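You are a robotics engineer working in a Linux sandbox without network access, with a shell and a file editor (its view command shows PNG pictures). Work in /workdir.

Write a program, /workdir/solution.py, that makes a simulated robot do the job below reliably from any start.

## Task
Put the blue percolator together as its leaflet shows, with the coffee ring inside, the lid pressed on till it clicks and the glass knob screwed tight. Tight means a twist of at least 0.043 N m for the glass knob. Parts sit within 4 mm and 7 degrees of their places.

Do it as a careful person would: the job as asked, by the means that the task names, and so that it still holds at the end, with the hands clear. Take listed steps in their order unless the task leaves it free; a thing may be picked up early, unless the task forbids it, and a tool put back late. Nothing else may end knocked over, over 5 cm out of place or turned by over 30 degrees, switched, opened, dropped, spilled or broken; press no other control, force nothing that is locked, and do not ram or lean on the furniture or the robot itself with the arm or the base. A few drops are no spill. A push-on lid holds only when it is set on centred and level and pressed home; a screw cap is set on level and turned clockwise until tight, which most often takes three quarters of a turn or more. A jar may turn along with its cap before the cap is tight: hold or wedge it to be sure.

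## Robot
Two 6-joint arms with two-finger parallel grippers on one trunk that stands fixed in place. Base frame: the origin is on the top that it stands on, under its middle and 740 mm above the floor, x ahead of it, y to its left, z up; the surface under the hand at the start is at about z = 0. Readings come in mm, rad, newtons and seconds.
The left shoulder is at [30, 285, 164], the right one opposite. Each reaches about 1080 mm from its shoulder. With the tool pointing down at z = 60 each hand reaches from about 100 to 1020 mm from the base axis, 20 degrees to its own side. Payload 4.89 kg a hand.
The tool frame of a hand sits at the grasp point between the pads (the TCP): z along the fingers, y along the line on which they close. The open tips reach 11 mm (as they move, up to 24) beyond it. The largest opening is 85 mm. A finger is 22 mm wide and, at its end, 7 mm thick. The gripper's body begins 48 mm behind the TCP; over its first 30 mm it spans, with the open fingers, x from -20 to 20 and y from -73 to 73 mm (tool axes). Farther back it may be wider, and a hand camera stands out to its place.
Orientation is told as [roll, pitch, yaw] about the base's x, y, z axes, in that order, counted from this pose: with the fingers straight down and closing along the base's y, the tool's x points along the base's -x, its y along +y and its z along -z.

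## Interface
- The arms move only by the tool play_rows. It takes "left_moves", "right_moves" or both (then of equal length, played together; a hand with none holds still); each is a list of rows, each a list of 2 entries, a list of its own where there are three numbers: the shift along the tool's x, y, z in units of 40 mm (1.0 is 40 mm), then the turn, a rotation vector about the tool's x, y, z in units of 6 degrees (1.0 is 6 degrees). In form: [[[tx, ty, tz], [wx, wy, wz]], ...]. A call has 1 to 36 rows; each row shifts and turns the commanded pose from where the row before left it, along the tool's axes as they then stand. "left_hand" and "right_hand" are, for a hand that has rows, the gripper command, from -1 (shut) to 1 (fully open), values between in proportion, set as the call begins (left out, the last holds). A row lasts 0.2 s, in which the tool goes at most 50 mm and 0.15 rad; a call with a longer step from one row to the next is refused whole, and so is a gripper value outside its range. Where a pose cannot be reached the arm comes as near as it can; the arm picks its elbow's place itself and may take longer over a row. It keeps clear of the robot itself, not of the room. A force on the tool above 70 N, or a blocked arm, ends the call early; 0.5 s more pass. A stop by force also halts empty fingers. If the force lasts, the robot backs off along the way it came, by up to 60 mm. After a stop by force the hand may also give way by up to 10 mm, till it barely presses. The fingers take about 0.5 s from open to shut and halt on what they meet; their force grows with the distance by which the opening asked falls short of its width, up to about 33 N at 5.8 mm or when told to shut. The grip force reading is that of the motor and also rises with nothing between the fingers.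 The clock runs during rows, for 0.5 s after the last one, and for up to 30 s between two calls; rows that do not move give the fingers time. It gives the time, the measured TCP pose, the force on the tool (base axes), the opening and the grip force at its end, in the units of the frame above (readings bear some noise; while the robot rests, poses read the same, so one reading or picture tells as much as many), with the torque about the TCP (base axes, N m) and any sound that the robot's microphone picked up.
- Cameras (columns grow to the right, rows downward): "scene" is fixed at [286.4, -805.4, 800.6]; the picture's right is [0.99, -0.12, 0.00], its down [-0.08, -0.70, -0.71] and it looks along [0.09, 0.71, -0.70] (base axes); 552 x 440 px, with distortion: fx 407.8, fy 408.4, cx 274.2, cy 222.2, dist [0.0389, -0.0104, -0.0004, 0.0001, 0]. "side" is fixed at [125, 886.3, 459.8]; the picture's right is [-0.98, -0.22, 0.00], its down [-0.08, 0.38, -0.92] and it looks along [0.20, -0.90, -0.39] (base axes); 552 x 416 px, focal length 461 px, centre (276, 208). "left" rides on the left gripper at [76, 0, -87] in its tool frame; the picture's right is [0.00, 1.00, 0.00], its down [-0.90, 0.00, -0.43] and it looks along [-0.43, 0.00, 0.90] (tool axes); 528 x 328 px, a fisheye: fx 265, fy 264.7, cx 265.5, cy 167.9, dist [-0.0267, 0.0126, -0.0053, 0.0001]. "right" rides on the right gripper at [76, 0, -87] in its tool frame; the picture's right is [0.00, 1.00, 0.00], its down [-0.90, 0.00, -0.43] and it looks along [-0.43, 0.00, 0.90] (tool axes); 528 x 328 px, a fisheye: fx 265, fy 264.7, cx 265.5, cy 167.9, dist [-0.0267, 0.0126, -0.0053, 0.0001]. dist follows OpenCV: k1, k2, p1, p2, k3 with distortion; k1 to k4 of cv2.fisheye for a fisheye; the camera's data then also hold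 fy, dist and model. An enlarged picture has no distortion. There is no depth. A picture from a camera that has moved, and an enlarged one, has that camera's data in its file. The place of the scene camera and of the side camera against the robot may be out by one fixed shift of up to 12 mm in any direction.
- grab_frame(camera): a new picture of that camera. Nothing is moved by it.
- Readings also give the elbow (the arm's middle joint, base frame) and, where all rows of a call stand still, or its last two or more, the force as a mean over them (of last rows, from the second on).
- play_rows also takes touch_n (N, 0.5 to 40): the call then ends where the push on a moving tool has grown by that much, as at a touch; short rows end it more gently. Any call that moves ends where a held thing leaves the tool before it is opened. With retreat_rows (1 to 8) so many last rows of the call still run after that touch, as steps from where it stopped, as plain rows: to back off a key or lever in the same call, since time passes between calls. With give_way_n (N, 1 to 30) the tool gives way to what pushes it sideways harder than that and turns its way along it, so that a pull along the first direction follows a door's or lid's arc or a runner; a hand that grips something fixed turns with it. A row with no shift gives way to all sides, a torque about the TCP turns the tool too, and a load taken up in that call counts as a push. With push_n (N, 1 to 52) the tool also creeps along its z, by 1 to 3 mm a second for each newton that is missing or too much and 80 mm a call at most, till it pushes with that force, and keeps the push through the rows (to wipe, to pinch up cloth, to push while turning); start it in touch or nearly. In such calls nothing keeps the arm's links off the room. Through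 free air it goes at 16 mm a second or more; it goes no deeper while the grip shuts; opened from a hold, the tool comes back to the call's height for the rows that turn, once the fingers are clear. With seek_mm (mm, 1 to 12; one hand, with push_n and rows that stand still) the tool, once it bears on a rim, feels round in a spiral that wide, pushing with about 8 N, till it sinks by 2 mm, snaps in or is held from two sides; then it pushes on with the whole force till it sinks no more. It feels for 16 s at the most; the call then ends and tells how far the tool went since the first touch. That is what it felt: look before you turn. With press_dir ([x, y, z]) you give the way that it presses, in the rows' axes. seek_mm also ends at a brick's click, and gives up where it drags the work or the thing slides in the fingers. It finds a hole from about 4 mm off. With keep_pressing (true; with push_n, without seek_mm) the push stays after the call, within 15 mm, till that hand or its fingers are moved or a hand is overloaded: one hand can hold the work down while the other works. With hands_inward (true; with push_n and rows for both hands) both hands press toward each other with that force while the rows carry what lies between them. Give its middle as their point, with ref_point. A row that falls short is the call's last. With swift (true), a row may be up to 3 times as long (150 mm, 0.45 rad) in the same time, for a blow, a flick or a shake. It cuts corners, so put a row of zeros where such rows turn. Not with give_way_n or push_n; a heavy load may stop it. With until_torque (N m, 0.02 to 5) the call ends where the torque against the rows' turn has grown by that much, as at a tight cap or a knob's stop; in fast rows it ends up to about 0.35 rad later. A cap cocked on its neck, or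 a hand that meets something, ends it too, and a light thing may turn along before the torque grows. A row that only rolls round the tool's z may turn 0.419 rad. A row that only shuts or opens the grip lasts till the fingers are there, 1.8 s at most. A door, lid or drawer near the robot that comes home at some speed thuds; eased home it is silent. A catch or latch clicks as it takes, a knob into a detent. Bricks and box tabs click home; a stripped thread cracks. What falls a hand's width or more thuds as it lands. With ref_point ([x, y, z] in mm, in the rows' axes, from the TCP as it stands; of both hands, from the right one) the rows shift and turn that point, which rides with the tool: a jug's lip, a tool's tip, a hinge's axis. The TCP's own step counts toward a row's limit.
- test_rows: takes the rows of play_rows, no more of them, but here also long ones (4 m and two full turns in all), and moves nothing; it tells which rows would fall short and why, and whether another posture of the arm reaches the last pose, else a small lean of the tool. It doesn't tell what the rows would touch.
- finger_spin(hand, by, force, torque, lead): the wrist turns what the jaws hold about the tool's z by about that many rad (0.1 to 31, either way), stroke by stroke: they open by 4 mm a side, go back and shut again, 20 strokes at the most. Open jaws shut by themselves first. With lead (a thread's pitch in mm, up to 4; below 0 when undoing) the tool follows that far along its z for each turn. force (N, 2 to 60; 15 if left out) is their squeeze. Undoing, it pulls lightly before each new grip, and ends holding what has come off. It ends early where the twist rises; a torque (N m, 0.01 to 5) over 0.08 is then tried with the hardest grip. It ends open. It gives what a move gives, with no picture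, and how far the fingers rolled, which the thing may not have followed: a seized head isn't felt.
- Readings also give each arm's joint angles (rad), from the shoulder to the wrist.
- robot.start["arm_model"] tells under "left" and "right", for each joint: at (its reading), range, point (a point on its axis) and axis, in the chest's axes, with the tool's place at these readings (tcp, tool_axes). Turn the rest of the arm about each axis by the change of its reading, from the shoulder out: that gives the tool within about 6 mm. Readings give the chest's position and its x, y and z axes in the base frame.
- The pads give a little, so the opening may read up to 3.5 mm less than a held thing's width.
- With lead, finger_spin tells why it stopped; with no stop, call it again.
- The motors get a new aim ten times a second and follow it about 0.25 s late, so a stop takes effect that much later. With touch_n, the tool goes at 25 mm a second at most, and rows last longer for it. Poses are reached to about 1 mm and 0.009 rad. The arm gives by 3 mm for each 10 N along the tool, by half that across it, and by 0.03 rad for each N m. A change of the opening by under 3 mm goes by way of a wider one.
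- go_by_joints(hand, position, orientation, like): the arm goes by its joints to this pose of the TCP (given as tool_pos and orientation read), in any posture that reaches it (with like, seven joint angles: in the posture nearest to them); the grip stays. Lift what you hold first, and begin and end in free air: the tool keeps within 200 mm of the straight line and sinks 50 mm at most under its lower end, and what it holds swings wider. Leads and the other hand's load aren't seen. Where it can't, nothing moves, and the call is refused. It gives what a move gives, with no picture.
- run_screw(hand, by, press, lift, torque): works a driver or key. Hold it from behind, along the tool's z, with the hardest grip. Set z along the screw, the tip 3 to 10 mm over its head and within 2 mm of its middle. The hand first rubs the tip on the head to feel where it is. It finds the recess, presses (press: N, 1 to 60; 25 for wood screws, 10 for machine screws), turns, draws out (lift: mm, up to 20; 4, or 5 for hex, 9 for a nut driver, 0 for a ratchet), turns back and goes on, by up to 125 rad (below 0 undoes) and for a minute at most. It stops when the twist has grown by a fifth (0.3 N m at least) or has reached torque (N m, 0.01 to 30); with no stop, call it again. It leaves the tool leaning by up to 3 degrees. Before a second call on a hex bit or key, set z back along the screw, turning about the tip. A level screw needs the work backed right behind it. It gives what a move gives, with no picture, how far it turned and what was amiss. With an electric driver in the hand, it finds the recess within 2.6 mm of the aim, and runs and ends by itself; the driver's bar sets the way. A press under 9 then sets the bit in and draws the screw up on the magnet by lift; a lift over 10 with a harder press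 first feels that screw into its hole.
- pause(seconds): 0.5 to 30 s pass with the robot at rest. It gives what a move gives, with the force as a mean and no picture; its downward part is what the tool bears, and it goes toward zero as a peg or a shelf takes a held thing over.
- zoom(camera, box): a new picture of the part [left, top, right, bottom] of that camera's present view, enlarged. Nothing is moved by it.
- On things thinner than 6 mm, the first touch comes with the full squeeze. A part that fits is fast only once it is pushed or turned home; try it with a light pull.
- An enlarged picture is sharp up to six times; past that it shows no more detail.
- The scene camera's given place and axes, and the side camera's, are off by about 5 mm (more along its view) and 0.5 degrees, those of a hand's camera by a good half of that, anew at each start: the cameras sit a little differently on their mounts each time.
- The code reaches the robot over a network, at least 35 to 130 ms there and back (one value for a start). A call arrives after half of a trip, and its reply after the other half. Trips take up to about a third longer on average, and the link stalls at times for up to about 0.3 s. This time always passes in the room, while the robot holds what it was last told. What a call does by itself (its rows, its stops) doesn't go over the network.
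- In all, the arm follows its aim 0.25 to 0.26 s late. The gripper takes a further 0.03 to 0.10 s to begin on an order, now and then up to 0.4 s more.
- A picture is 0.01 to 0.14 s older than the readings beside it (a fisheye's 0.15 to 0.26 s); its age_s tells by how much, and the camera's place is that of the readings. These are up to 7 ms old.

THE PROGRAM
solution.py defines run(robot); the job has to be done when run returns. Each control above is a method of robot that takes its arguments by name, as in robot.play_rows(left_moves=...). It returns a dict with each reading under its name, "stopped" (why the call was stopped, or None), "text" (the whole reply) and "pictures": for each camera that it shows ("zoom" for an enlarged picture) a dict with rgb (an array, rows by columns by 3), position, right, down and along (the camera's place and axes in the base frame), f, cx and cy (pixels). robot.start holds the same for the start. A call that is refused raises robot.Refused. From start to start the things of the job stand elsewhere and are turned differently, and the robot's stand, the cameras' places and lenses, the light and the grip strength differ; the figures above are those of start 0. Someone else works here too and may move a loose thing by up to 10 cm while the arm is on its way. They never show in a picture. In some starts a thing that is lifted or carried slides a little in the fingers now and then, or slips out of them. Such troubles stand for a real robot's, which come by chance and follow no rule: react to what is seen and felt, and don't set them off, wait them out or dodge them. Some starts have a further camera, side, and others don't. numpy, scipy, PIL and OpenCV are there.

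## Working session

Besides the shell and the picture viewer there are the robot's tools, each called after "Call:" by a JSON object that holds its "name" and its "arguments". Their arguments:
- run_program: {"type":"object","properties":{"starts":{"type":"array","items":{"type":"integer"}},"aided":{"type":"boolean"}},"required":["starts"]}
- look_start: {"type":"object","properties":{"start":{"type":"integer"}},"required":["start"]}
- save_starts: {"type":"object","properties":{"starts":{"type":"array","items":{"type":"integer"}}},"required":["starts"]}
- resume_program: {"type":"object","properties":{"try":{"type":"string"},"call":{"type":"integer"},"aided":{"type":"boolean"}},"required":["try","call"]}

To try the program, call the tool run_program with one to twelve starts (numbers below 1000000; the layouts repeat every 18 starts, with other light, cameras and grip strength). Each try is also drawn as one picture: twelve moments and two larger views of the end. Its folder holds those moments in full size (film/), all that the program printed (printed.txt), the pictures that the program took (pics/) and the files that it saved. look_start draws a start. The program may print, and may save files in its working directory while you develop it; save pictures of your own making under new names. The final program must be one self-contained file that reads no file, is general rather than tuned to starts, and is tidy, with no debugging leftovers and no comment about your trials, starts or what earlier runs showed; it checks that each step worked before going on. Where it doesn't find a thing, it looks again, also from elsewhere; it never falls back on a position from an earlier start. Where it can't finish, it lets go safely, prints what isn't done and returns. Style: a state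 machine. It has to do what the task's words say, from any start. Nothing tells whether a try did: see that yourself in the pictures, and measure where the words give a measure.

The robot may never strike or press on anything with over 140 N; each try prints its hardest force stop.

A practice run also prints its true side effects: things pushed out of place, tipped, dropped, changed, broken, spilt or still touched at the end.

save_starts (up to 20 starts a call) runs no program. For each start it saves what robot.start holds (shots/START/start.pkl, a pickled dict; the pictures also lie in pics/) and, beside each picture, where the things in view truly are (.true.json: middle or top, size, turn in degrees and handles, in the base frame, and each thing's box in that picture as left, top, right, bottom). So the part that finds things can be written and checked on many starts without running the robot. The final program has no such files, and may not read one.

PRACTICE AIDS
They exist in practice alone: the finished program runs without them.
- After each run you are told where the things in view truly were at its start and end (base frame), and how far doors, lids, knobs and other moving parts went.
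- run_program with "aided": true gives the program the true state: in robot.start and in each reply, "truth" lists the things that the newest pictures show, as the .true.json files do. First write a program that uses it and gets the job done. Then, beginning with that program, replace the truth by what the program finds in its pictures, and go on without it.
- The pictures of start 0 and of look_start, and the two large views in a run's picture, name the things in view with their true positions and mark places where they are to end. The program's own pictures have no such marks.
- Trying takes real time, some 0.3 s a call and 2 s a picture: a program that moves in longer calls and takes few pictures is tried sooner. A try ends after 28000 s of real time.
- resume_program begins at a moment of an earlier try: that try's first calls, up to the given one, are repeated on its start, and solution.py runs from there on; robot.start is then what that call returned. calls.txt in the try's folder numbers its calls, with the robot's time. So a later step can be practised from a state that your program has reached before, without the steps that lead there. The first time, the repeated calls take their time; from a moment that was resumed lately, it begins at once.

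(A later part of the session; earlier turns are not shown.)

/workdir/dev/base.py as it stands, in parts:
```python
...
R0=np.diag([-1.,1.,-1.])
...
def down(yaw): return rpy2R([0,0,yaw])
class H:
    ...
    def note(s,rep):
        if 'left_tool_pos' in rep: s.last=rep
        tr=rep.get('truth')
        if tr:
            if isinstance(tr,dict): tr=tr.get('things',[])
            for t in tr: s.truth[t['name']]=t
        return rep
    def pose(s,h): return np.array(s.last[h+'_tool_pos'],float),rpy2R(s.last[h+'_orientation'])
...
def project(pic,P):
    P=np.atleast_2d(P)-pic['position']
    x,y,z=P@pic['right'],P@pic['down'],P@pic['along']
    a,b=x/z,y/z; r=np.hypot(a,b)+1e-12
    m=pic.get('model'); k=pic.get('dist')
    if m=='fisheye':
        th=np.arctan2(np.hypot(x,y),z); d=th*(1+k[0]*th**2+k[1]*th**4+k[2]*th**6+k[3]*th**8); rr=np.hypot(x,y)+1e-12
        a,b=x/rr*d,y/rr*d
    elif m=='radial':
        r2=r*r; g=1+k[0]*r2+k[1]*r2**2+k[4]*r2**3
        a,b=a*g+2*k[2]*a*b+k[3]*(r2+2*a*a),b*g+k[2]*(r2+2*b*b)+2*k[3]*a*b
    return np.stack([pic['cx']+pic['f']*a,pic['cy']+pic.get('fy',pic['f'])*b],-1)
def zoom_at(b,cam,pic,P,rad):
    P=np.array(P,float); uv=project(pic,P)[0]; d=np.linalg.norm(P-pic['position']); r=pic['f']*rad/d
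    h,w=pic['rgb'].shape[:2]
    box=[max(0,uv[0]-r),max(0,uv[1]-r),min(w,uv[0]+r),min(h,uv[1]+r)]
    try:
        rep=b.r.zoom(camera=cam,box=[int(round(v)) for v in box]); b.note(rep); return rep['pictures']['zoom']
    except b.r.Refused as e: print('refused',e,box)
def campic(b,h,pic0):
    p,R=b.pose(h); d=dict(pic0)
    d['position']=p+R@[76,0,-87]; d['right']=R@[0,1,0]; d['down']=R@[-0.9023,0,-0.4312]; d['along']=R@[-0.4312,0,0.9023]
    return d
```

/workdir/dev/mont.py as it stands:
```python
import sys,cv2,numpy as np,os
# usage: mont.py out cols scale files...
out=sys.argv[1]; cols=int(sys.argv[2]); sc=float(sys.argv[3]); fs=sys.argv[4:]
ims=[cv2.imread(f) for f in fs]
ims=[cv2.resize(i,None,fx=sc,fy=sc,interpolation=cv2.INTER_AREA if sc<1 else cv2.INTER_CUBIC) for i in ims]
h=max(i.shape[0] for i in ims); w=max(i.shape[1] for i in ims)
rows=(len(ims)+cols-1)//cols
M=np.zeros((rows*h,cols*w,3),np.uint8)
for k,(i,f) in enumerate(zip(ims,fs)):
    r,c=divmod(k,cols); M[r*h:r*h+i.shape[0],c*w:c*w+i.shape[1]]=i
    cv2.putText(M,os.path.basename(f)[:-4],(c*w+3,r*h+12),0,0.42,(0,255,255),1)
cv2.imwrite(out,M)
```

```bash
cd /workdir; cat runs/005*/printed.txt | cut -c1-1200 | head -48
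```

```text
[532.1 177.7 343.9]
5 [200   0   0] -> 1.8 [333.5, 176.9, 341.8] [0.0, -0.002, 0.002] [-0.3, -0.8, -0.8] 1.2
   pause 2.9 [333.7, 176.8, 341.8] [0.0, 0.0, 0.0] [-0.6, -0.6, 0.1]
   pause 4.0 [333.6, 176.8, 341.8] [0.0, 0.0, 0.0] [-0.3, 0.0, 0.5]
3 [  0   0 120] -> 5.2 [334.2, 176.3, 220.1] [0.0, 0.002, 0.0] [0.7, -0.2, 0.3] 1.1
   pause 6.3 [334.1, 176.3, 219.7] [0.0, 0.0, 0.0] [0.5, 0.3, 0.3]
2 [0 0 0] -> 7.3 [334.1, 176.3, 219.7] [0.0, 0.0, 0.0] [0.0, 0.7, -0.2] 0.9
5 [   0    0 -120] -> 9.0 [331.8, 174.8, 343.1] [0.0, 0.0, 0.0] [0.7, 0.3, 0.3] 1.5
   pause 10.2 [331.8, 174.8, 343.0] [0.0, 0.0, 0.0] [0.4, -1.3, 0.1]
7 [  0 200   0] -> 12.2 [332.4, 377.7, 342.2] [0.0, 0.0, 0.0] [-0.2, 0.3, -0.9] 1.8
   pause 13.3 [332.4, 377.6, 342.2] [0.0, 0.0, 0.0] [-0.1, -0.5, -0.1]
7 [   0 -200    0] -> 15.3 [332.1, 177.2, 342.1] [0.0, 0.0, 0.0] [0.2, 0.3, -0.1] 1.6
   pause 16.5 [332.1, 177.3, 342.2] [0.0, 0.0, 0.0] [-0.2, -0.7, -0.8]
1 [0.5 0.  0. ] -> 17.3 [332.1, 177.2, 343.2] [0.0, 0.0, 0.0] [0.2, 0.5, -0.2] 0.7
1 [0.5 0.  0. ] -> 18.1 [330.8, 177.6, 343.0] [0.0, 0.0, 0.0] [-0.9, 0.2, 0.3] 1.3
1 [0.5 0.  0. ] -> 19.0 [330.8, 177.6, 343.1] [0.0, 0.0, 0.0] [0.1, -0.3, 0.8] 0.8
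1 [0.5 0.  0. ] -> 19.8 [330.8, 177.6, 343.1] [0.0, 0.0, 0.0] [0.5, -0.1, -0.6] 0.8
1 [0.  0.5 0. ] -> 20.6 [329.5, 177.7, 344.1] [0.0, 0.0, 0.0] [0.2, -0.5, 0.3] 0.8
1 [0.  0.5 0. ] -> 21.5 [330.6, 177.8, 343.9] [0.0, 0.0, 0.0] [0.0, 0.4, 0.1] 0.7
1 [0.  0.5 0. ] -> 22.3 [330.7, 178.2, 343.2] [0.0, 0.0, 0.0] [-0.1, 0.2, 0.0] 0.7
1 [0.  0.5 0. ] -> 23.1 [329.8, 179.4, 343.1] [0.0, 0.0, 0.0] [-0.2, 0.1, 0.1] 0.6
1 [0.  0.  0.5] -> 23.9 [329.9, 180.2, 342.0] [0.0, 0.0, 0.0] [-0.1, -0.5, 0.1] 1.3
1 [0.  0.  0.5] -> 24.8 [330.7, 179.9, 342.3] [0.0, 0.0, 0.0] [0.7, 0.6, -0.4] 0.8
1 [0.  0.  0.5] -> 25.6 [330.3, 179.9, 342.3] [0.0, 0.0, 0.0] [-0.3, -0.4, 0.5] 0.8
1 [0.  0.  0.5] -> 26.4 [330.3, 179.9, 342.3] [0.0, 0.0, 0.0] [-0.4, 0.1, 0.6] 0.8
5 [  0   0 120] -> 28.1 [329.9, 178.0, 219.7] [0.0, 0.0, 0.0] [1.2, -0.3, 0.4] 1.4
5 [   0    0 -120] -> 29.7 [326.7, 178.8, 341.5] [0.0, 0.0, 0.0] [-1.2, -0.6, 0.9] 1.4
5 [  0   0 120] -> 31.3 [330.0, 181.9, 222.8] [0.0, 0.0, 0.0] [0.1, 0.0, 0.3] 1.8
5 [   0    0 -120] -> 33.0 [330.0, 180.3, 341.0] [0.0, 0.0, 0.0] [-0.6, -0.8, 0.9] 1.1
5 [  0   0 120] -> 34.6 [329.8, 177.5, 220.8] [0.0, 0.0, 0.0] [0.3, 0.2, -0.8] 1.4
5 [   0    0 -120] -> 36.3 [329.5, 178.1, 341.6] [0.0, 0.0, 0.0] [-0.2, -0.1, 0.0] 1.2
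4 [0 0 0] -> 37.7 [330.0, 177.9, 341.5] [-0.002, 0.0, -1.576] [0.2, 0.2, 0.2] 1.8
   pause 38.8 [330.0, 177.9, 341.5] [-0.002, 0.0, -1.571] [0.1, 1.6, 0.3]
8 [0 0 0] -> 41.1 [331.0, 178.9, 342.0] [0.002, -0.001, 1.572] [-0.5, 0.5, -0.3] 1.9
   pause 42.2 [331.2, 178.8, 342.0] [0.002, -0.001, 1.571] [-0.8, 0.6, 0.1]
4 [0 0 0] -> 43.6 [330.0, 179.4, 342.7] [0.0, -0.002, -0.004] [0.4, -0.2, 0.2] 1.6
   pause 44.7 [330.2, 179.5, 342.7] [0.0, -0.002, 0.0] [0.3, 0.4, -0.6]
{'stopped': None, 'text': "left hand would fall short: row 3 (row 3: the arm would meet the robot's body; short by 161.0 mm and 0.0 rad; no clear posture reaches the last pose from here)", 'left hand would fall short': "row 3 (row 3: the arm would meet the robot's body; short by 161.0 mm and 0.0 rad; no clear posture reaches the last pose from here)", 'pictures': {}}
{'stopped': None, 'text': 'left hand would fall short: row 2 (row 2: joint 6 at its end (1 is at the shoulder); short by 1.0 mm and 0.768 rad; another posture of the arm reaches the last pose)', 'left hand would fall short': 'row 2 (row 2: joint 6 at its end (1 is at the shoulder); short by 1.0 mm and 0.768 rad; another posture of the arm reaches the last pose)', 'pictures': {}}
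{'stopped': None, 'text': 'every row is in reach', 'every row is in reach': '', 'pictures': {}}
t: 46.5
left_tool_pos: [300.3, -0.3, 250.3]
left_orientation: [0.005, 0.0, -0.997]
left_ft_force: [0.7, -0.4, 0.2]
left_torque: [-0.01, 0.0, -0.02]
left_gripper_width: 85.2
left_grasp_force: 0.0
left_joint angles: [0.773, -0.035, 0.0, 1.854, 1.82, 1.576, -0.223]
```

```bash
cd /workdir; cat dev/base.py > solution.py; cat >> solution.py <<'EOF'
def run(robot):
    b=H(robot)
    Z=[[0,0,0],[0,0,0]]
    cmd=b.pose('left')[0].copy()
    log=[]
    def play(d,n,tag,still=0,**k):
        nonlocal cmd
        d=np.array(d,float)
        rows=[[(R0@d/n/40).tolist(),[0,0,0]]]*n+[Z]*still
        rep=b.note(robot.play_rows(left_moves=rows,**k)); p=np.array(rep['left_tool_pos']); cmd=cmd+d
        log.append((tag,d,n,rep['t'],p-cmd,rep['left_orientation'],rep['left_joint angles']))
    play([-200,0,-60],6,'go')
    for k in range(12): play([0,0,-2],1,'z2')
    for k in range(12): play([0,0,2],1,'z2u')
    for k in range(8): play([0,0,20*(-1)**(k+1)],1,'z20fast')
    for k in range(8): play([0,0,20*(-1)**(k+1)],10,'z20slow')
    for k in range(8): play([0,0,20*(-1)**(k+1)],4,'z20touch',touch_n=5)
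    for k in range(8): play([0,0,100*(-1)**(k+1)],20,'z100slow')
    for k in range(10): play([0,0,0.01],1,'tiny')
    for k in range(16): play([0.2,0,0],1,'x.2')
    for k in range(16): play([0,0.2,0],1,'y.2')
    pickle.dump(log,open('log.pkl','wb'))
EOF
```

```text
(no output)
```

Call:
{"name": "run_program", "arguments": {"starts": [0], "aided": true}}

```text
start 0: the program ran to its end; ended at 133 s after 99 calls; force stops 0; side effects: none; picture: runs/006_start0/film.png
truly, at the start (base frame, mm): enamel percolator pot middle [411.0, -202.0, 73.0], turned -178.0 degrees; pump stem middle [212.0, 64.0, 80.0], turned 154.0 degrees; basket spring middle [320.0, 429.0, 8.0], turned 142.0 degrees; coffee basket middle [353.0, -59.0, 23.0], turned -22.0 degrees; coffee filter ring middle [403.0, 212.0, 13.0], turned -110.0 degrees; spreader plate middle [216.0, -85.0, 9.0], turned 114.0 degrees; percolator lid middle [353.0, -435.0, 18.0], turned -64.0 degrees; glass knob middle [117.0, -252.0, 18.0], turned -83.0 degrees; percolator leaflet middle [633.0, 45.0, 133.0], turned -92.0 degrees
truly, at the end (base frame, mm): enamel percolator pot middle [411.0, -202.0, 73.0], turned -178.0 degrees; pump stem middle [212.0, 64.0, 80.0], turned 154.0 degrees; basket spring middle [320.0, 429.0, 8.0], turned 142.0 degrees; coffee basket middle [353.0, -59.0, 23.0], turned -22.0 degrees; coffee filter ring middle [403.0, 212.0, 13.0], turned -110.0 degrees; spreader plate middle [216.0, -85.0, 9.0], turned 114.0 degrees; percolator lid middle [353.0, -435.0, 18.0], turned -64.0 degrees; glass knob middle [117.0, -252.0, 18.0], turned -83.0 degrees; percolator leaflet middle [633.0, 45.0, 133.0], turned -92.0 degrees
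```

```bash
cd /workdir; ls runs/006*; python3 -c "
import pickle,glob,numpy as np
L=pickle.load(open(glob.glob('runs/006*/**/log.pkl',recursive=True)[0],'rb'))
last=None
for tag,d,n,t,e,o,j in L:
    if tag!=last: print(); print(tag,end=': '); last=tag
    print('(%.1f %.1f %.1f|%d %d %d)'%(*e,*np.round(np.array(o)*1000)),end=' ')
"
```

```text
calls.txt
film
film.png
log.pkl
pics
printed.txt
solution.py

go: (0.6 -1.5 0.1|0 -4 1) 
z2: (1.3 -1.4 -0.9|0 0 0) (0.7 -1.4 -0.7|0 0 0) (0.8 -1.5 0.5|0 0 0) (0.6 -1.7 0.0|0 0 0) (0.7 -1.4 -0.1|0 0 0) (0.7 -0.8 0.1|0 0 0) (-0.5 -0.5 -0.3|0 0 0) (0.4 -0.8 -0.1|0 0 0) (0.5 -0.8 0.0|0 0 0) (0.6 -0.8 0.3|0 0 0) (0.5 -0.7 -0.1|0 0 0) (0.5 -0.9 -0.5|0 0 0) 
z2u: (-0.3 -0.8 -0.9|0 0 0) (0.0 0.3 -0.6|0 0 0) (0.1 0.2 -0.7|0 0 0) (0.4 0.0 -0.4|0 0 0) (0.6 0.1 -0.3|0 0 0) (0.5 0.2 -0.3|0 0 0) (0.4 -1.1 -0.4|0 0 0) (0.5 0.2 -0.3|0 0 0) (-0.6 0.1 -0.4|0 0 0) (-0.6 0.1 -0.5|0 0 0) (0.5 -0.6 0.5|0 0 0) (0.1 -0.9 0.3|0 0 0) 
z20fast: (-0.9 -1.3 -1.1|0 0 0) (-1.9 -1.1 -1.5|0 0 0) (-3.0 -1.8 0.6|0 0 0) (-1.3 -0.8 0.6|0 0 2) (-1.1 -0.1 -0.7|0 0 0) (-0.4 -0.2 -0.4|0 0 0) (-0.1 1.1 0.5|0 0 0) (0.1 0.1 0.5|0 -1 0) 
z20slow: (0.9 -1.2 0.9|0 0 0) (-0.1 0.2 -0.3|0 0 0) (1.0 -0.2 -0.1|0 0 0) (0.4 -0.7 1.2|0 0 2) (0.2 0.3 0.4|0 0 0) (0.5 -0.7 -0.5|0 0 0) (0.6 0.1 -0.6|0 0 0) (0.5 0.0 0.6|0 -1 0) 
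z20touch: (0.8 -0.2 -0.3|0 0 0) (0.0 -0.5 0.9|0 0 0) (0.0 0.0 0.6|0 0 0) (-0.9 -0.9 0.8|0 0 0) (-1.8 0.5 -0.3|0 0 0) (0.1 -0.3 -0.4|0 0 0) (0.3 -0.3 -1.3|0 0 0) (0.8 -0.2 -0.5|0 0 0) 
z100slow: (-0.6 0.2 0.2|0 0 0) (0.5 0.7 0.4|0 0 0) (0.6 -0.6 0.3|0 0 0) (-0.2 -0.6 0.2|0 0 0) (1.1 1.3 -0.8|0 0 0) (-0.4 -0.1 0.5|0 0 0) (-0.4 -0.3 -1.3|0 0 0) (0.8 0.1 0.3|0 0 0) 
tiny: (0.7 0.1 0.1|0 0 0) (0.7 0.1 0.1|0 0 0) (0.7 0.1 0.1|0 0 0) (0.7 0.1 0.1|0 0 0) (0.7 0.1 0.1|0 0 0) (0.7 0.1 0.0|0 0 0) (0.7 0.1 0.0|0 0 0) (0.7 0.1 0.0|0 0 0) (0.7 0.1 0.0|0 0 0) (0.7 0.1 0.0|0 0 0) 
x.2: (0.5 0.1 0.0|0 0 0) (0.3 0.1 0.0|0 0 0) (0.9 0.0 -0.6|0 0 2) (0.6 0.0 -0.6|0 0 0) (0.5 0.0 -0.6|0 0 0) (0.2 0.0 -0.6|0 0 0) (0.1 0.0 0.5|0 0 0) (0.9 -0.3 0.4|0 0 0) (0.6 -0.3 0.4|0 0 0) (0.4 -0.3 0.4|0 0 0) (0.2 -0.3 0.4|0 0 0) (0.0 -0.3 0.4|0 0 0) (-0.2 -0.3 0.4|0 0 0) (-0.4 -0.3 0.4|0 0 0) (0.4 -0.2 0.4|0 0 0) (0.1 -0.2 0.4|0 0 0) 
y.2: (0.1 -0.4 0.4|0 0 0) (0.1 -0.6 0.4|0 0 0) (0.4 0.1 -0.7|0 0 0) (1.3 -1.3 -0.8|0 0 0) (0.3 -0.3 -0.7|0 0 0) (0.3 -0.5 -0.7|0 0 0) (0.3 -0.7 -0.7|0 0 0) (0.4 0.0 -0.7|0 0 0) (0.3 -0.3 -0.7|0 0 0) (0.3 -0.5 -0.7|0 0 0) (0.3 -0.6 -0.7|0 0 0) (0.4 -0.8 -0.7|0 0 0) (-0.7 -0.9 0.1|0 0 0) (0.4 -0.4 0.2|0 0 0) (0.2 -0.6 0.2|0 0 0) (0.0 -0.8 -0.8|0 0 0) 
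```

```bash
cd /workdir; cat > dev/util.py <<'EOF'
import json,cv2,numpy as np,sys
sys.path.insert(0,'/workdir/dev')
from base import *
def load(path):
    d=json.load(open(path[:-4]+'.json'))
    d={k:(np.array(v) if isinstance(v,list) else v) for k,v in d.items()}
    d['rgb']=cv2.imread(path)[:,:,::-1].copy(); return d
def warp(pic,o,u,v,nu,nv):
    U,V=np.meshgrid(np.arange(nu),np.arange(nv))
    P=np.array(o,float)+U[...,None]*np.array(u)+V[...,None]*np.array(v)
    uv=project(pic,P.reshape(-1,3)).reshape(nv,nu,2).astype(np.float32)
    return cv2.remap(pic['rgb'],uv[...,0],uv[...,1],cv2.INTER_CUBIC)
EOF
python3 - <<'EOF'
import sys; sys.path.insert(0,'/workdir/dev')
from util import *
P='/workdir/runs/004_start0/pics/'
items=[('001',(430,-201),130,190),('002',(212,64),60,200),('004',(353,-59),55,90),('005',(403,212),40,60),('006',(216,-85),55,60),('007',(353,-435),62,75),('008',(117,-252),26,52),('003',(320,429),14,28)]
tiles=[]
for n,c,W,Hh in items:
    pic=load(P+n+'_zoom.png'); c=np.array([*c,0.]); d=c-pic['position']; d[2]=0; d/=np.linalg.norm(d)
    u=np.array([d[1],-d[0],0]); s=min(440/(2*W),520/(Hh*1.1)); z0=Hh*0.85
    im=warp(pic,c-u*220/s+[0,0,z0],u/s,[0,0,-1/s],440,520)[:,:,::-1].copy()
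    st=10 if W>30 else 5
    for z in range(-30,200,st):
        y=int(round((z0-z)*s)); 
        for x in range(-130,131,st): cv2.circle(im,(int(round(220+x*s)),y),1,(0,0,255) if x else (255,0,255),-1)
        if z%(2*st)==0: cv2.putText(im,str(z),(0,y+4),0,0.4,(0,0,0),1)
    tiles.append(im)
cv2.imwrite('/workdir/tmp/m.png',np.vstack([np.hstack(tiles[:4]),np.hstack(tiles[4:])]))
EOF
```

```text
(no output)
```

View /workdir/tmp/m.png

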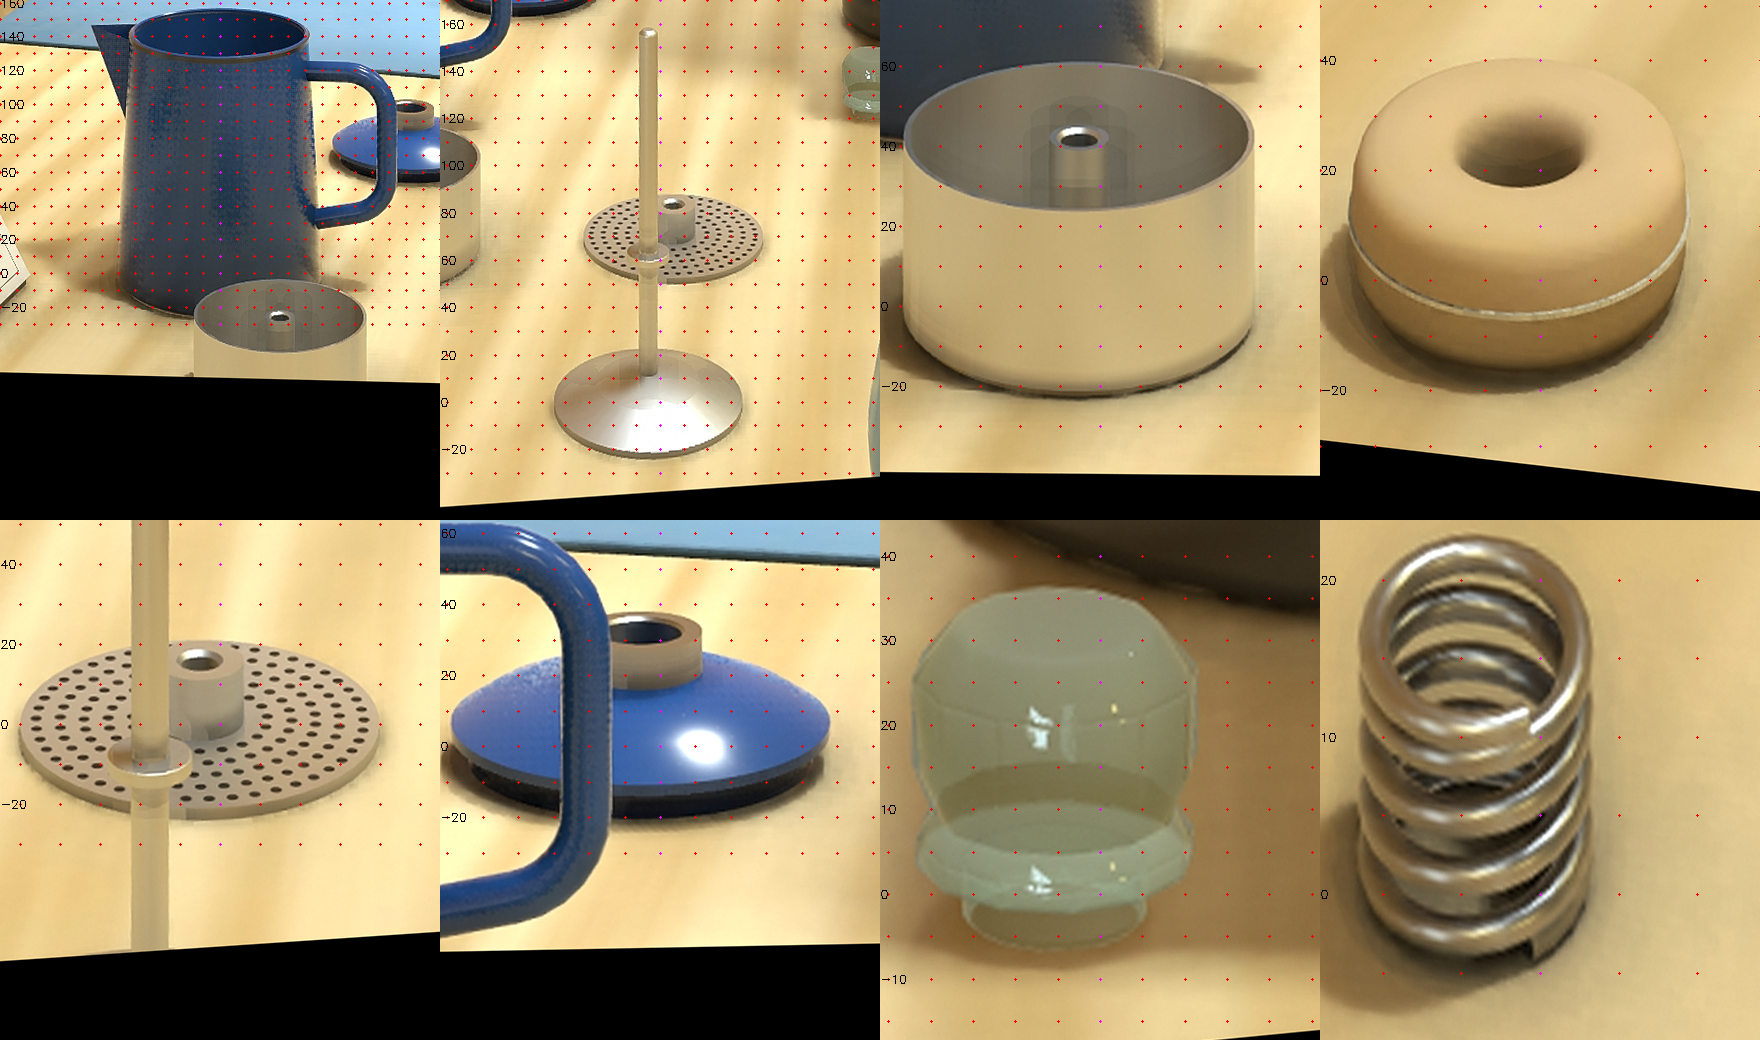

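```bash
cd /workdir; cat > dev/arm.py <<'EOF'
STILL=[[0,0,0],[0,0,0]]
class A:
    def __init__(s,b,h):
        s.b=b; s.h=h; s.p,s.R=b.pose(h)
    def pos(s): return s.b.pose(s.h)[0]
    def log(s,tag,rep):
        h=s.h
        print(f"{tag:10s} t={rep['t']} p={rep[h+'_tool_pos']} o={rep[h+'_orientation']} F={rep[h+'_ft_force']} T={rep[h+'_torque']} w={rep[h+'_gripper_width']} g={rep[h+'_grasp_force']} stop={rep['stopped']}")
        std=('t:','left_','right_','chest','left joints','right joints')
        for l in rep['text'].split('\n'):
            if not l.startswith(std): print('      |',l)
    def call(s,name,tag=None,**k):
        rep=s.b.note(getattr(s.b.r,name)(**k)); s.log(tag or name,rep); s.p,s.R=s.b.pose(s.h); return rep
    def move(s,p,R=None,w=None,step=40,tag='move',still=0,**kw):
        p=np.array(p,float); R=s.R if R is None else R
        wv=Rot.from_matrix(s.R.T@R).as_rotvec()
        n=int(max(1,np.ceil(np.linalg.norm(p-s.p)/step),np.ceil(np.linalg.norm(wv)/0.14)))
        n=min(n,36-still)
        rows=[]; Rc=s.R
        for i in range(n):
            rows.append([(Rc.T@(p-s.p)/n/40).tolist(),(wv/n/np.radians(6)).tolist()])
            Rc=Rc@Rot.from_rotvec(wv/n).as_matrix()
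        a={s.h+'_moves':rows+[STILL]*still}
        if w is not None: a[s.h+'_hand']=float(np.clip(w/42.5-1,-1,1))
        rep=s.b.note(s.b.r.play_rows(**a,**kw)); s.log(tag,rep)
        mp,mR=s.b.pose(s.h)
        if rep['stopped'] or np.linalg.norm(mp-p)>7 or 'push_n' in kw: s.p=mp; s.R=mR if Rot.from_matrix(mR.T@R).magnitude()>0.012 else R
        else: s.p,s.R=p,R
        return rep
    def exact(s,p,R=None,tol=0.5,**k):
        p=np.array(p,float)
        s.move(p,R,**k)
        for i in range(5):
            e=p-s.pos()
            if np.hypot(*e[:2])<tol and abs(e[2])<1: break
            s.move(s.p+e*0.7,tag='  trim')
    def grip(s,w,n=3): return s.move(s.p,w=w,still=n-1,tag='grip')
EOF
cat dev/base.py dev/arm.py > solution.py; cat >> solution.py <<'EOF'
def run(robot):
    b=H(robot); S=robot.start['pictures']
    L,Rr=A(b,'left'),A(b,'right')
    def tr(n):
        for k,t in b.truth.items():
            if n in k: return t
    def look(a,c,rad):
        zoom_at(b,a.h,campic(b,a.h,S[a.h]),c,rad)
    def side():
        zoom_at(b,'side',S['side'],[*pot,140],110)
    def pt(n): t=tr(n); print('   TRUTH',n,t['centre'],t['yaw'],t['tilt'],t['foot_top_z'])
    t=tr('pot'); a=np.radians(t['yaw']); pot=np.array(t['centre'][:2])-13.5*np.array([np.cos(a),np.sin(a)]); print(pot)
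    def fetch(a,name,z,w,carry):
        c=tr(name)['centre']
        a.move([*a.p[:2],330]); a.move([c[0],c[1],330],down(0),w=w)
        a.exact([c[0],c[1],z+50]); look(a,c,60); c=tr(name)['centre']
        a.exact([c[0],c[1],z+3],step=10,touch_n=6); a.exact([c[0],c[1],z],step=10,touch_n=6)
        a.grip(0,4); a.move([c[0],c[1],z+20],step=10); look(a,a.p+[0,0,-10],60); pt(name)
        a.move([c[0],c[1],carry]); a.move([*pot,carry]); pt(name)
    # stem
    fetch(L,'stem',148,35,330)
    L.exact([*pot,200],step=20); L.exact([*pot,165],step=10,touch_n=5); L.move([*pot,140],step=3,touch_n=3,tag='touch'); pt('stem'); side()
    L.grip(30); L.move([*pot,215],step=10); look(L,[*pot,150],70); pt('stem')
    tip=np.array(tr('stem')['centre'][:2]); top=tr('stem')['foot_top_z'][1]
    fetch(L,'spring',26,40,260)
    L.exact([*tip,top+26+4],step=20); look(L,[*tip,top],40)
    L.move([*tip,top+26-25],step=3,touch_n=3,tag='touch'); side(); pt('spring')
    L.move([*tip,top-60],step=3,touch_n=3,tag='touch'); side(); pt('spring'); pt('stem')
    L.grip(28); L.move([*pot,215],step=10); look(L,[*pot,150],70); pt('spring'); pt('stem')
    tip=np.array(tr('stem')['centre'][:2])
    fetch(L,'coffee basket',49,40,280)
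    L.exact([*tip,top+49+4],step=20); look(L,[*tip,top+20],70); side()
    L.move([*tip,120],step=3,touch_n=4,tag='touch'); side(); pt('coffee basket'); pt('stem')
    L.grip(28); L.move([*pot,215],step=10); look(L,[*pot,150],70); pt('coffee basket'); pt('stem')
    tip=np.array(tr('stem')['centre'][:2])
    fetch(L,'filter ring',24,85,260)
    L.exact([*tip,top+24+4],step=20); look(L,[*tip,top+10],70); side()
    L.move([*tip,100],step=3,touch_n=4,tag='touch'); side(); pt('filter ring'); look(L,[*tip,130],70)
EOF
```

```text
(no output)
```

Call:
{"name": "run_program", "arguments": {"starts": [0], "aided": true}}

```text
start 0: the program ran to its end; ended at 152 s after 127 calls; force stops 0; side effects: perc ring is still touched; perc basket is still touched; picture: runs/007_start0/film.png
truly, at the start (base frame, mm): enamel percolator pot middle [411.0, -202.0, 73.0], turned -178.0 degrees; pump stem middle [212.0, 64.0, 80.0], turned 154.0 degrees; basket spring middle [320.0, 429.0, 8.0], turned 142.0 degrees; coffee basket middle [353.0, -59.0, 23.0], turned -22.0 degrees; coffee filter ring middle [403.0, 212.0, 13.0], turned -110.0 degrees; spreader plate middle [216.0, -85.0, 9.0], turned 114.0 degrees; percolator lid middle [353.0, -435.0, 18.0], turned -64.0 degrees; glass knob middle [117.0, -252.0, 18.0], turned -83.0 degrees; percolator leaflet middle [633.0, 45.0, 133.0], turned -92.0 degrees
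truly, at the end (base frame, mm): enamel percolator pot middle [411.0, -201.0, 73.0], turned -178.0 degrees; pump stem middle [425.0, -201.0, 84.0], turned 154.0 degrees; basket spring middle [426.0, -202.0, 77.0], turned 147.0 degrees; coffee basket middle [425.0, -201.0, 108.0], turned -22.0 degrees; coffee filter ring middle [425.0, -202.0, 131.0], turned -109.0 degrees; spreader plate middle [216.0, -85.0, 9.0], turned 114.0 degrees; percolator lid middle [353.0, -435.0, 18.0], turned -64.0 degrees; glass knob middle [117.0, -252.0, 18.0], turned -83.0 degrees; percolator leaflet middle [633.0, 45.0, 133.0], turned -92.0 degrees
0 g=0.0 stop=None
move       t=131.4 p=[401.3, 212.3, 21.8] o=[0.0, 0.002, 0.002] F=[0.9, 0.2, 0.8] T=[0.01, 0.0, 0.0] w=85.0 g=0.0 stop=None
  trim     t=132.2 p=[402.5, 212.1, 24.0] o=[0.0, 0.002, 0.002] F=[0.5, 0.3, 0.9] T=[-0.03, 0.01, 0.0] w=85.0 g=0.1 stop=None
  trim     t=133.0 p=[403.5, 211.7, 24.1] o=[0.0, 0.002, 0.002] F=[1.0, 0.0, -0.1] T=[-0.02, 0.01, -0.01] w=85.0 g=0.1 stop=None
  trim     t=133.8 p=[402.5, 211.8, 24.0] o=[0.0, 0.002, 0.002] F=[0.2, -0.9, 0.3] T=[-0.01, 0.02, 0.01] w=85.0 g=0.1 stop=None
  trim     t=134.7 p=[402.5, 211.8, 23.9] o=[0.0, 0.002, 0.002] F=[-0.4, -0.2, -0.4] T=[-0.02, 0.0, -0.02] w=85.0 g=0.2 stop=None
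  trim     t=135.5 p=[403.1, 212.0, 24.8] o=[0.0, 0.002, 0.002] F=[-0.8, -0.2, 0.6] T=[0.03, 0.0, -0.03] w=85.0 g=0.1 stop=None
grip       t=137.3 p=[402.9, 212.0, 24.6] o=[0.002, 0.002, 0.002] F=[-0.2, 0.3, 0.1] T=[-0.02, -0.01, -0.03] w=60.5 g=32.8 stop=None
move       t=138.4 p=[400.9, 212.2, 42.8] o=[0.002, 0.002, 0.002] F=[0.0, -0.4, 0.3] T=[0.0, -0.02, 0.01] w=60.5 g=32.8 stop=None
   TRUTH filter ring [401.0, 212.0, 31.0] -109.0 0 [18.0, 44.0]
move       t=140.3 p=[400.2, 213.3, 259.5] o=[0.0, 0.002, 0.002] F=[0.0, -0.2, -0.3] T=[0.01, -0.02, 0.0] w=60.5 g=32.7 stop=None
move       t=143.1 p=[424.5, -198.0, 258.6] o=[0.002, 0.002, 0.002] F=[0.3, 0.3, -0.9] T=[0.04, -0.04, 0.01] w=60.5 g=32.5 stop=None
   TRUTH filter ring [424.0, -198.0, 247.0] -109.0 0 [234.0, 260.0]
move       t=144.5 p=[424.2, -200.0, 190.0] o=[0.0, 0.002, 0.002] F=[0.7, -0.3, -0.2] T=[0.0, -0.04, 0.0] w=60.5 g=32.6 stop=None
  trim     t=145.4 p=[424.4, -201.1, 190.5] o=[0.0, 0.002, 0.002] F=[0.4, -0.4, -0.6] T=[-0.02, 0.01, -0.04] w=60.5 g=32.5 stop=None
  trim     t=146.2 p=[425.8, -201.2, 190.5] o=[0.002, 0.002, 0.002] F=[-0.1, -0.6, -0.6] T=[0.0, -0.04, -0.05] w=60.5 g=32.7 stop=None
  trim     t=147.0 p=[424.6, -200.9, 191.4] o=[0.002, 0.002, 0.002] F=[0.1, -0.5, -0.1] T=[-0.04, -0.03, -0.02] w=60.5 g=32.8 stop=None
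touch      t=151.4 p=[425.2, -201.8, 143.0] o=[0.0, 0.002, 0.002] F=[0.3, 0.4, 0.3] T=[-0.02, -0.02, 0.0] w=60.5 g=33.2 stop=stopped in row 18 (left hand): the force on the tool changed by as much as was asked; the commanded pose now lies on the row's line, as far along as the tool got
      | stopped in row 18 (left hand): the force on the tool changed by as much as was asked; the commanded pose now lies on the row's line, as far along as the tool got
   TRUTH filter ring [425.0, -202.0, 131.0] -109.0 0 [118.0, 145.0]
```

```bash
cd /workdir; grep -v -e trim -e '^move' -e '|' runs/007_start0/printed.txt | sed 's/the force on the tool changed.*//' | cut -c1-190;  P=runs/007_start0/pics; ls $P/*zoom.png | wc -l; python3 dev/mont.py tmp/m.png 6 0.55 $(ls $P/*zoom.png)
```

```text
[ 424.49177616 -201.52885679]
grip       t=19.3 p=[212.2, 63.9, 148.5] o=[0.0, 0.002, 0.002] F=[0.6, -0.3, 1.7] T=[0.0, 0.04, -0.02] w=8.2 g=32.8 stop=None
   TRUTH stem [212.0, 63.0, 98.0] 153.0 0 [19.0, 178.0]
   TRUTH stem [425.0, -205.0, 259.0] 153.0 0 [179.0, 338.0]
touch      t=37.5 p=[425.2, -202.0, 152.5] o=[0.0, 0.002, 0.002] F=[-0.1, 0.2, 1.4] T=[0.0, 0.0, -0.01] w=8.2 g=33.2 stop=stopped in row 6 (left hand): 
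   TRUTH stem [425.0, -202.0, 84.0] 153.0 0 [4.0, 163.0]
grip       t=39.0 p=[425.2, -202.0, 152.5] o=[0.0, 0.002, 0.002] F=[1.2, 0.1, -0.3] T=[-0.04, 0.03, 0.05] w=30.3 g=0.0 stop=None
   TRUTH stem [425.0, -202.0, 84.0] 153.0 0 [4.0, 163.0]
grip       t=59.2 p=[320.2, 428.9, 26.3] o=[0.0, 0.002, 0.002] F=[0.1, -0.5, 0.7] T=[-0.01, 0.03, 0.0] w=15.1 g=32.7 stop=None
   TRUTH spring [319.0, 429.0, 27.0] 142.0 1 [19.0, 35.0]
   TRUTH spring [425.0, -203.0, 241.0] 142.0 1 [233.0, 250.0]
touch      t=74.5 p=[423.6, -200.3, 163.7] o=[-0.002, 0.002, 0.002] F=[-0.2, -0.1, -0.3] T=[0.02, -0.02, 0.01] w=15.1 g=32.4 stop=None
   TRUTH spring [424.0, -200.0, 146.0] 142.0 1 [138.0, 154.0]
touch      t=79.1 p=[424.3, -200.3, 114.8] o=[0.0, 0.002, 0.002] F=[-1.0, 0.2, 1.0] T=[-0.03, -0.02, 0.0] w=15.1 g=32.9 stop=stopped in row 19 (left hand): 
   TRUTH spring [424.0, -200.0, 97.0] 142.0 1 [89.0, 105.0]
   TRUTH stem [424.0, -200.0, 84.0] 154.0 0 [4.0, 163.0]
grip       t=80.6 p=[424.2, -200.3, 114.9] o=[0.0, 0.002, 0.002] F=[-0.2, -0.4, -0.2] T=[0.05, 0.01, 0.02] w=28.1 g=0.1 stop=None
   TRUTH spring [424.0, -199.0, 77.0] 147.0 0 [69.0, 85.0]
   TRUTH stem [424.0, -200.0, 84.0] 154.0 0 [4.0, 163.0]
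grip       t=99.0 p=[352.7, -59.1, 48.9] o=[-0.002, 0.002, 0.002] F=[0.3, 0.4, 0.0] T=[-0.03, -0.01, 0.02] w=14.0 g=33.0 stop=None
   TRUTH coffee basket [354.0, -58.0, 42.0] -22.0 0 [20.0, 65.0]
   TRUTH coffee basket [423.0, -200.0, 256.0] -22.0 0 [233.0, 278.0]
touch      t=115.9 p=[425.0, -200.8, 133.7] o=[-0.002, 0.002, 0.002] F=[0.4, 0.1, -0.3] T=[0.01, -0.02, -0.01] w=14.0 g=32.7 stop=stopped in row 30 (left hand): 
   TRUTH coffee basket [426.0, -201.0, 108.0] -22.0 0 [85.0, 130.0]
   TRUTH stem [425.0, -201.0, 84.0] 154.0 0 [4.0, 163.0]
grip       t=117.5 p=[424.9, -200.9, 133.6] o=[-0.002, 0.002, 0.002] F=[-0.3, 0.4, -0.9] T=[-0.02, 0.0, 0.02] w=27.7 g=0.0 stop=None
   TRUTH coffee basket [425.0, -201.0, 108.0] -22.0 0 [85.0, 130.0]
   TRUTH stem [425.0, -201.0, 84.0] 154.0 0 [4.0, 163.0]
grip       t=137.3 p=[402.9, 212.0, 24.6] o=[0.002, 0.002, 0.002] F=[-0.2, 0.3, 0.1] T=[-0.02, -0.01, -0.03] w=60.5 g=32.8 stop=None
   TRUTH filter ring [401.0, 212.0, 31.0] -109.0 0 [18.0, 44.0]
   TRUTH filter ring [424.0, -198.0, 247.0] -109.0 0 [234.0, 260.0]
touch      t=151.4 p=[425.2, -201.8, 143.0] o=[0.0, 0.002, 0.002] F=[0.3, 0.4, 0.3] T=[-0.02, -0.02, 0.0] w=60.5 g=33.2 stop=stopped in row 18 (left hand): 
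   TRUTH filter ring [425.0, -202.0, 131.0] -109.0 0 [118.0, 145.0]
22
```

View /workdir/tmp/m.png

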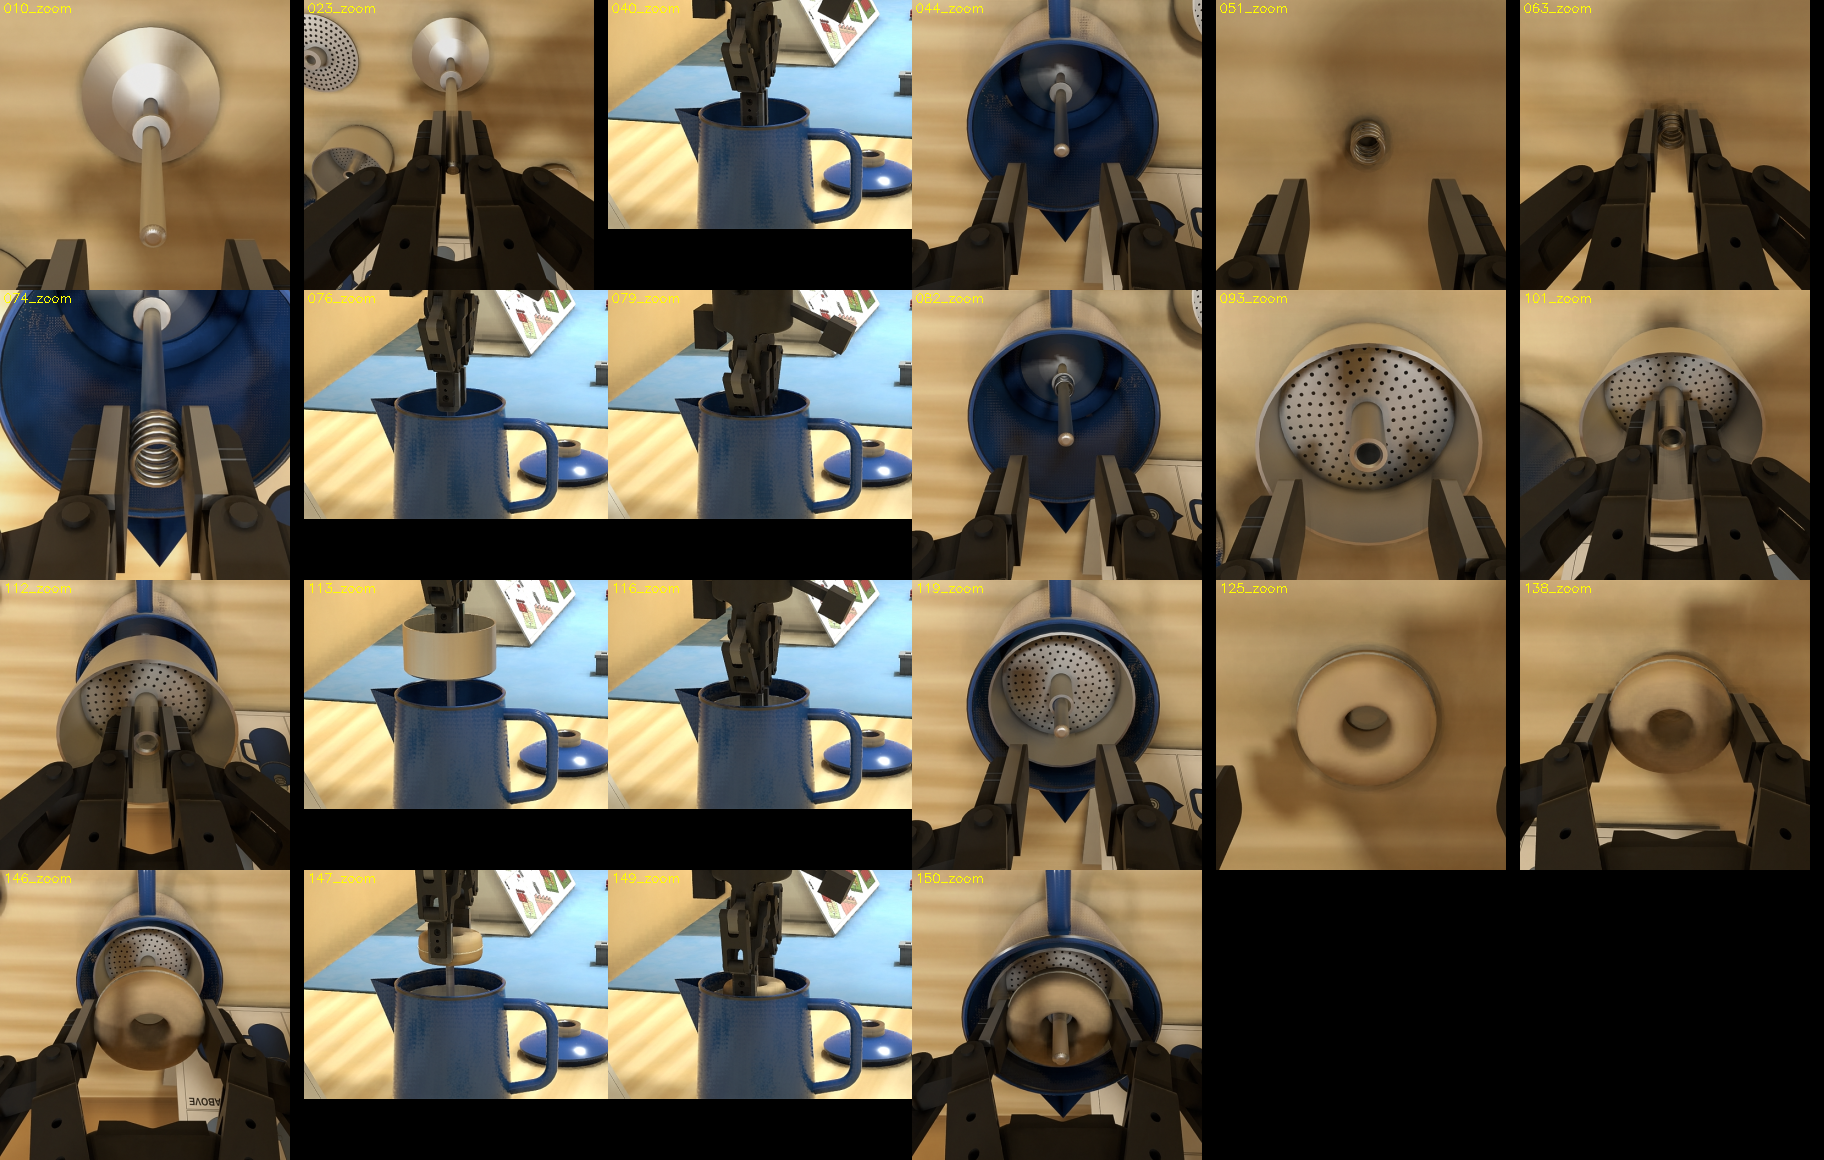

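```bash
cd /workdir; cat > dev/h1.py <<'EOF'
class Ctx:
    def __init__(s,robot):
        s.b=H(robot); s.L,s.R=A(s.b,'left'),A(s.b,'right')
        s.S={k:dict(v) for k,v in pickle.load(open('/workdir/shots/0/start.pkl','rb'))['pictures'].items()} if False else None
    def tr(s,n):
        for k,t in s.b.truth.items():
            if n in k: return t
    def pt(s,*ns):
        for n in ns:
            t=s.tr(n)
            if t: print('   TRUTH',n,t['centre'],t['yaw'],t['tilt'],t['foot_top_z'],{k:v for k,v in t.items() if k not in('name','centre','yaw','tilt','foot_top_z','size')})
    def look(s,a,c,rad):
        fish=dict(f=265.,fy=264.7,cx=265.5,cy=167.9,dist=[-0.0267,0.0126,-0.0053,0.0001],model='fisheye',rgb=np.zeros((328,528,3)))
        return zoom_at(s.b,a.h,campic(s.b,a.h,fish),c,rad)
    def side(s,c,rad):
        if s.S is None: s.S=s.b.note(s.b.r.grab_frame(camera='side'))['pictures']['side']
        return zoom_at(s.b,'side',s.S,c,rad)
    def fetch(s,a,name,z,w,carry,to):
        c=s.tr(name)['centre']
        a.move([*a.p[:2],300]); a.move([c[0],c[1],300],down(0),w=w)
        a.move([c[0],c[1],z+50]); s.look(a,c,60); c=s.tr(name)['centre']
        a.exact([c[0],c[1],z+3],step=10,touch_n=6); a.move(a.p-[0,0,3],step=3,touch_n=3)
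        a.grip(0,4); a.move([c[0],c[1],z+20],step=10); s.look(a,a.p+[0,0,-10],60); s.pt(name)
        a.move([c[0],c[1],carry]); a.move([*to,carry]); s.pt(name)
EOF
cat dev/base.py dev/arm.py dev/h1.py > solution.py; cat >> solution.py <<'EOF'
def run(robot):
    c=Ctx(robot); L,Rr=c.L,c.R; L.R=down(0); Rr.R=down(0)
    pot=np.array([425.,-201]); c.side([*pot,150],100)
    L.move(L.p+[0,0,3],step=3); L.grip(66); c.pt('ring','coffee basket','stem'); L.move([*pot,215],step=10); c.look(L,[*pot,150],70); c.pt('ring','coffee basket','stem')
    tip=np.array(c.tr('stem')['centre'][:2]); top=163
    c.fetch(L,'spreader',29,45,260,pot)
    L.exact([*tip,top+29+4],step=20); c.look(L,[*tip,top+10],70); c.side([*pot,150],100)
    L.move([*tip,150],step=3,touch_n=4,tag='touch'); c.pt('spreader','stem')
    L.grip(35); L.move([*pot,215],step=10); c.look(L,[*pot,150],70); c.pt('spreader','stem')
    L.move([*pot,300]); L.move([400,300,300])
    c.fetch(Rr,'percolator lid',49,60,260,pot)
    Rr.exact([*pot,145+49+4],step=20); c.look(Rr,[*pot,top],70); c.side([*pot,150],100)
    Rr.move([*pot,180],step=2,touch_n=3,tag='touch'); c.pt('lid','pot'); c.side([*pot,150],100)
    for k in range(12):
        rep=Rr.move(Rr.p-[0,0,1.5],step=1,still=2,tag='press'); c.pt('lid')
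        if rep['right_ft_force'][2]>40 or rep['stopped']: break
    c.side([*pot,150],100)
EOF
```

```text
(no output)
```

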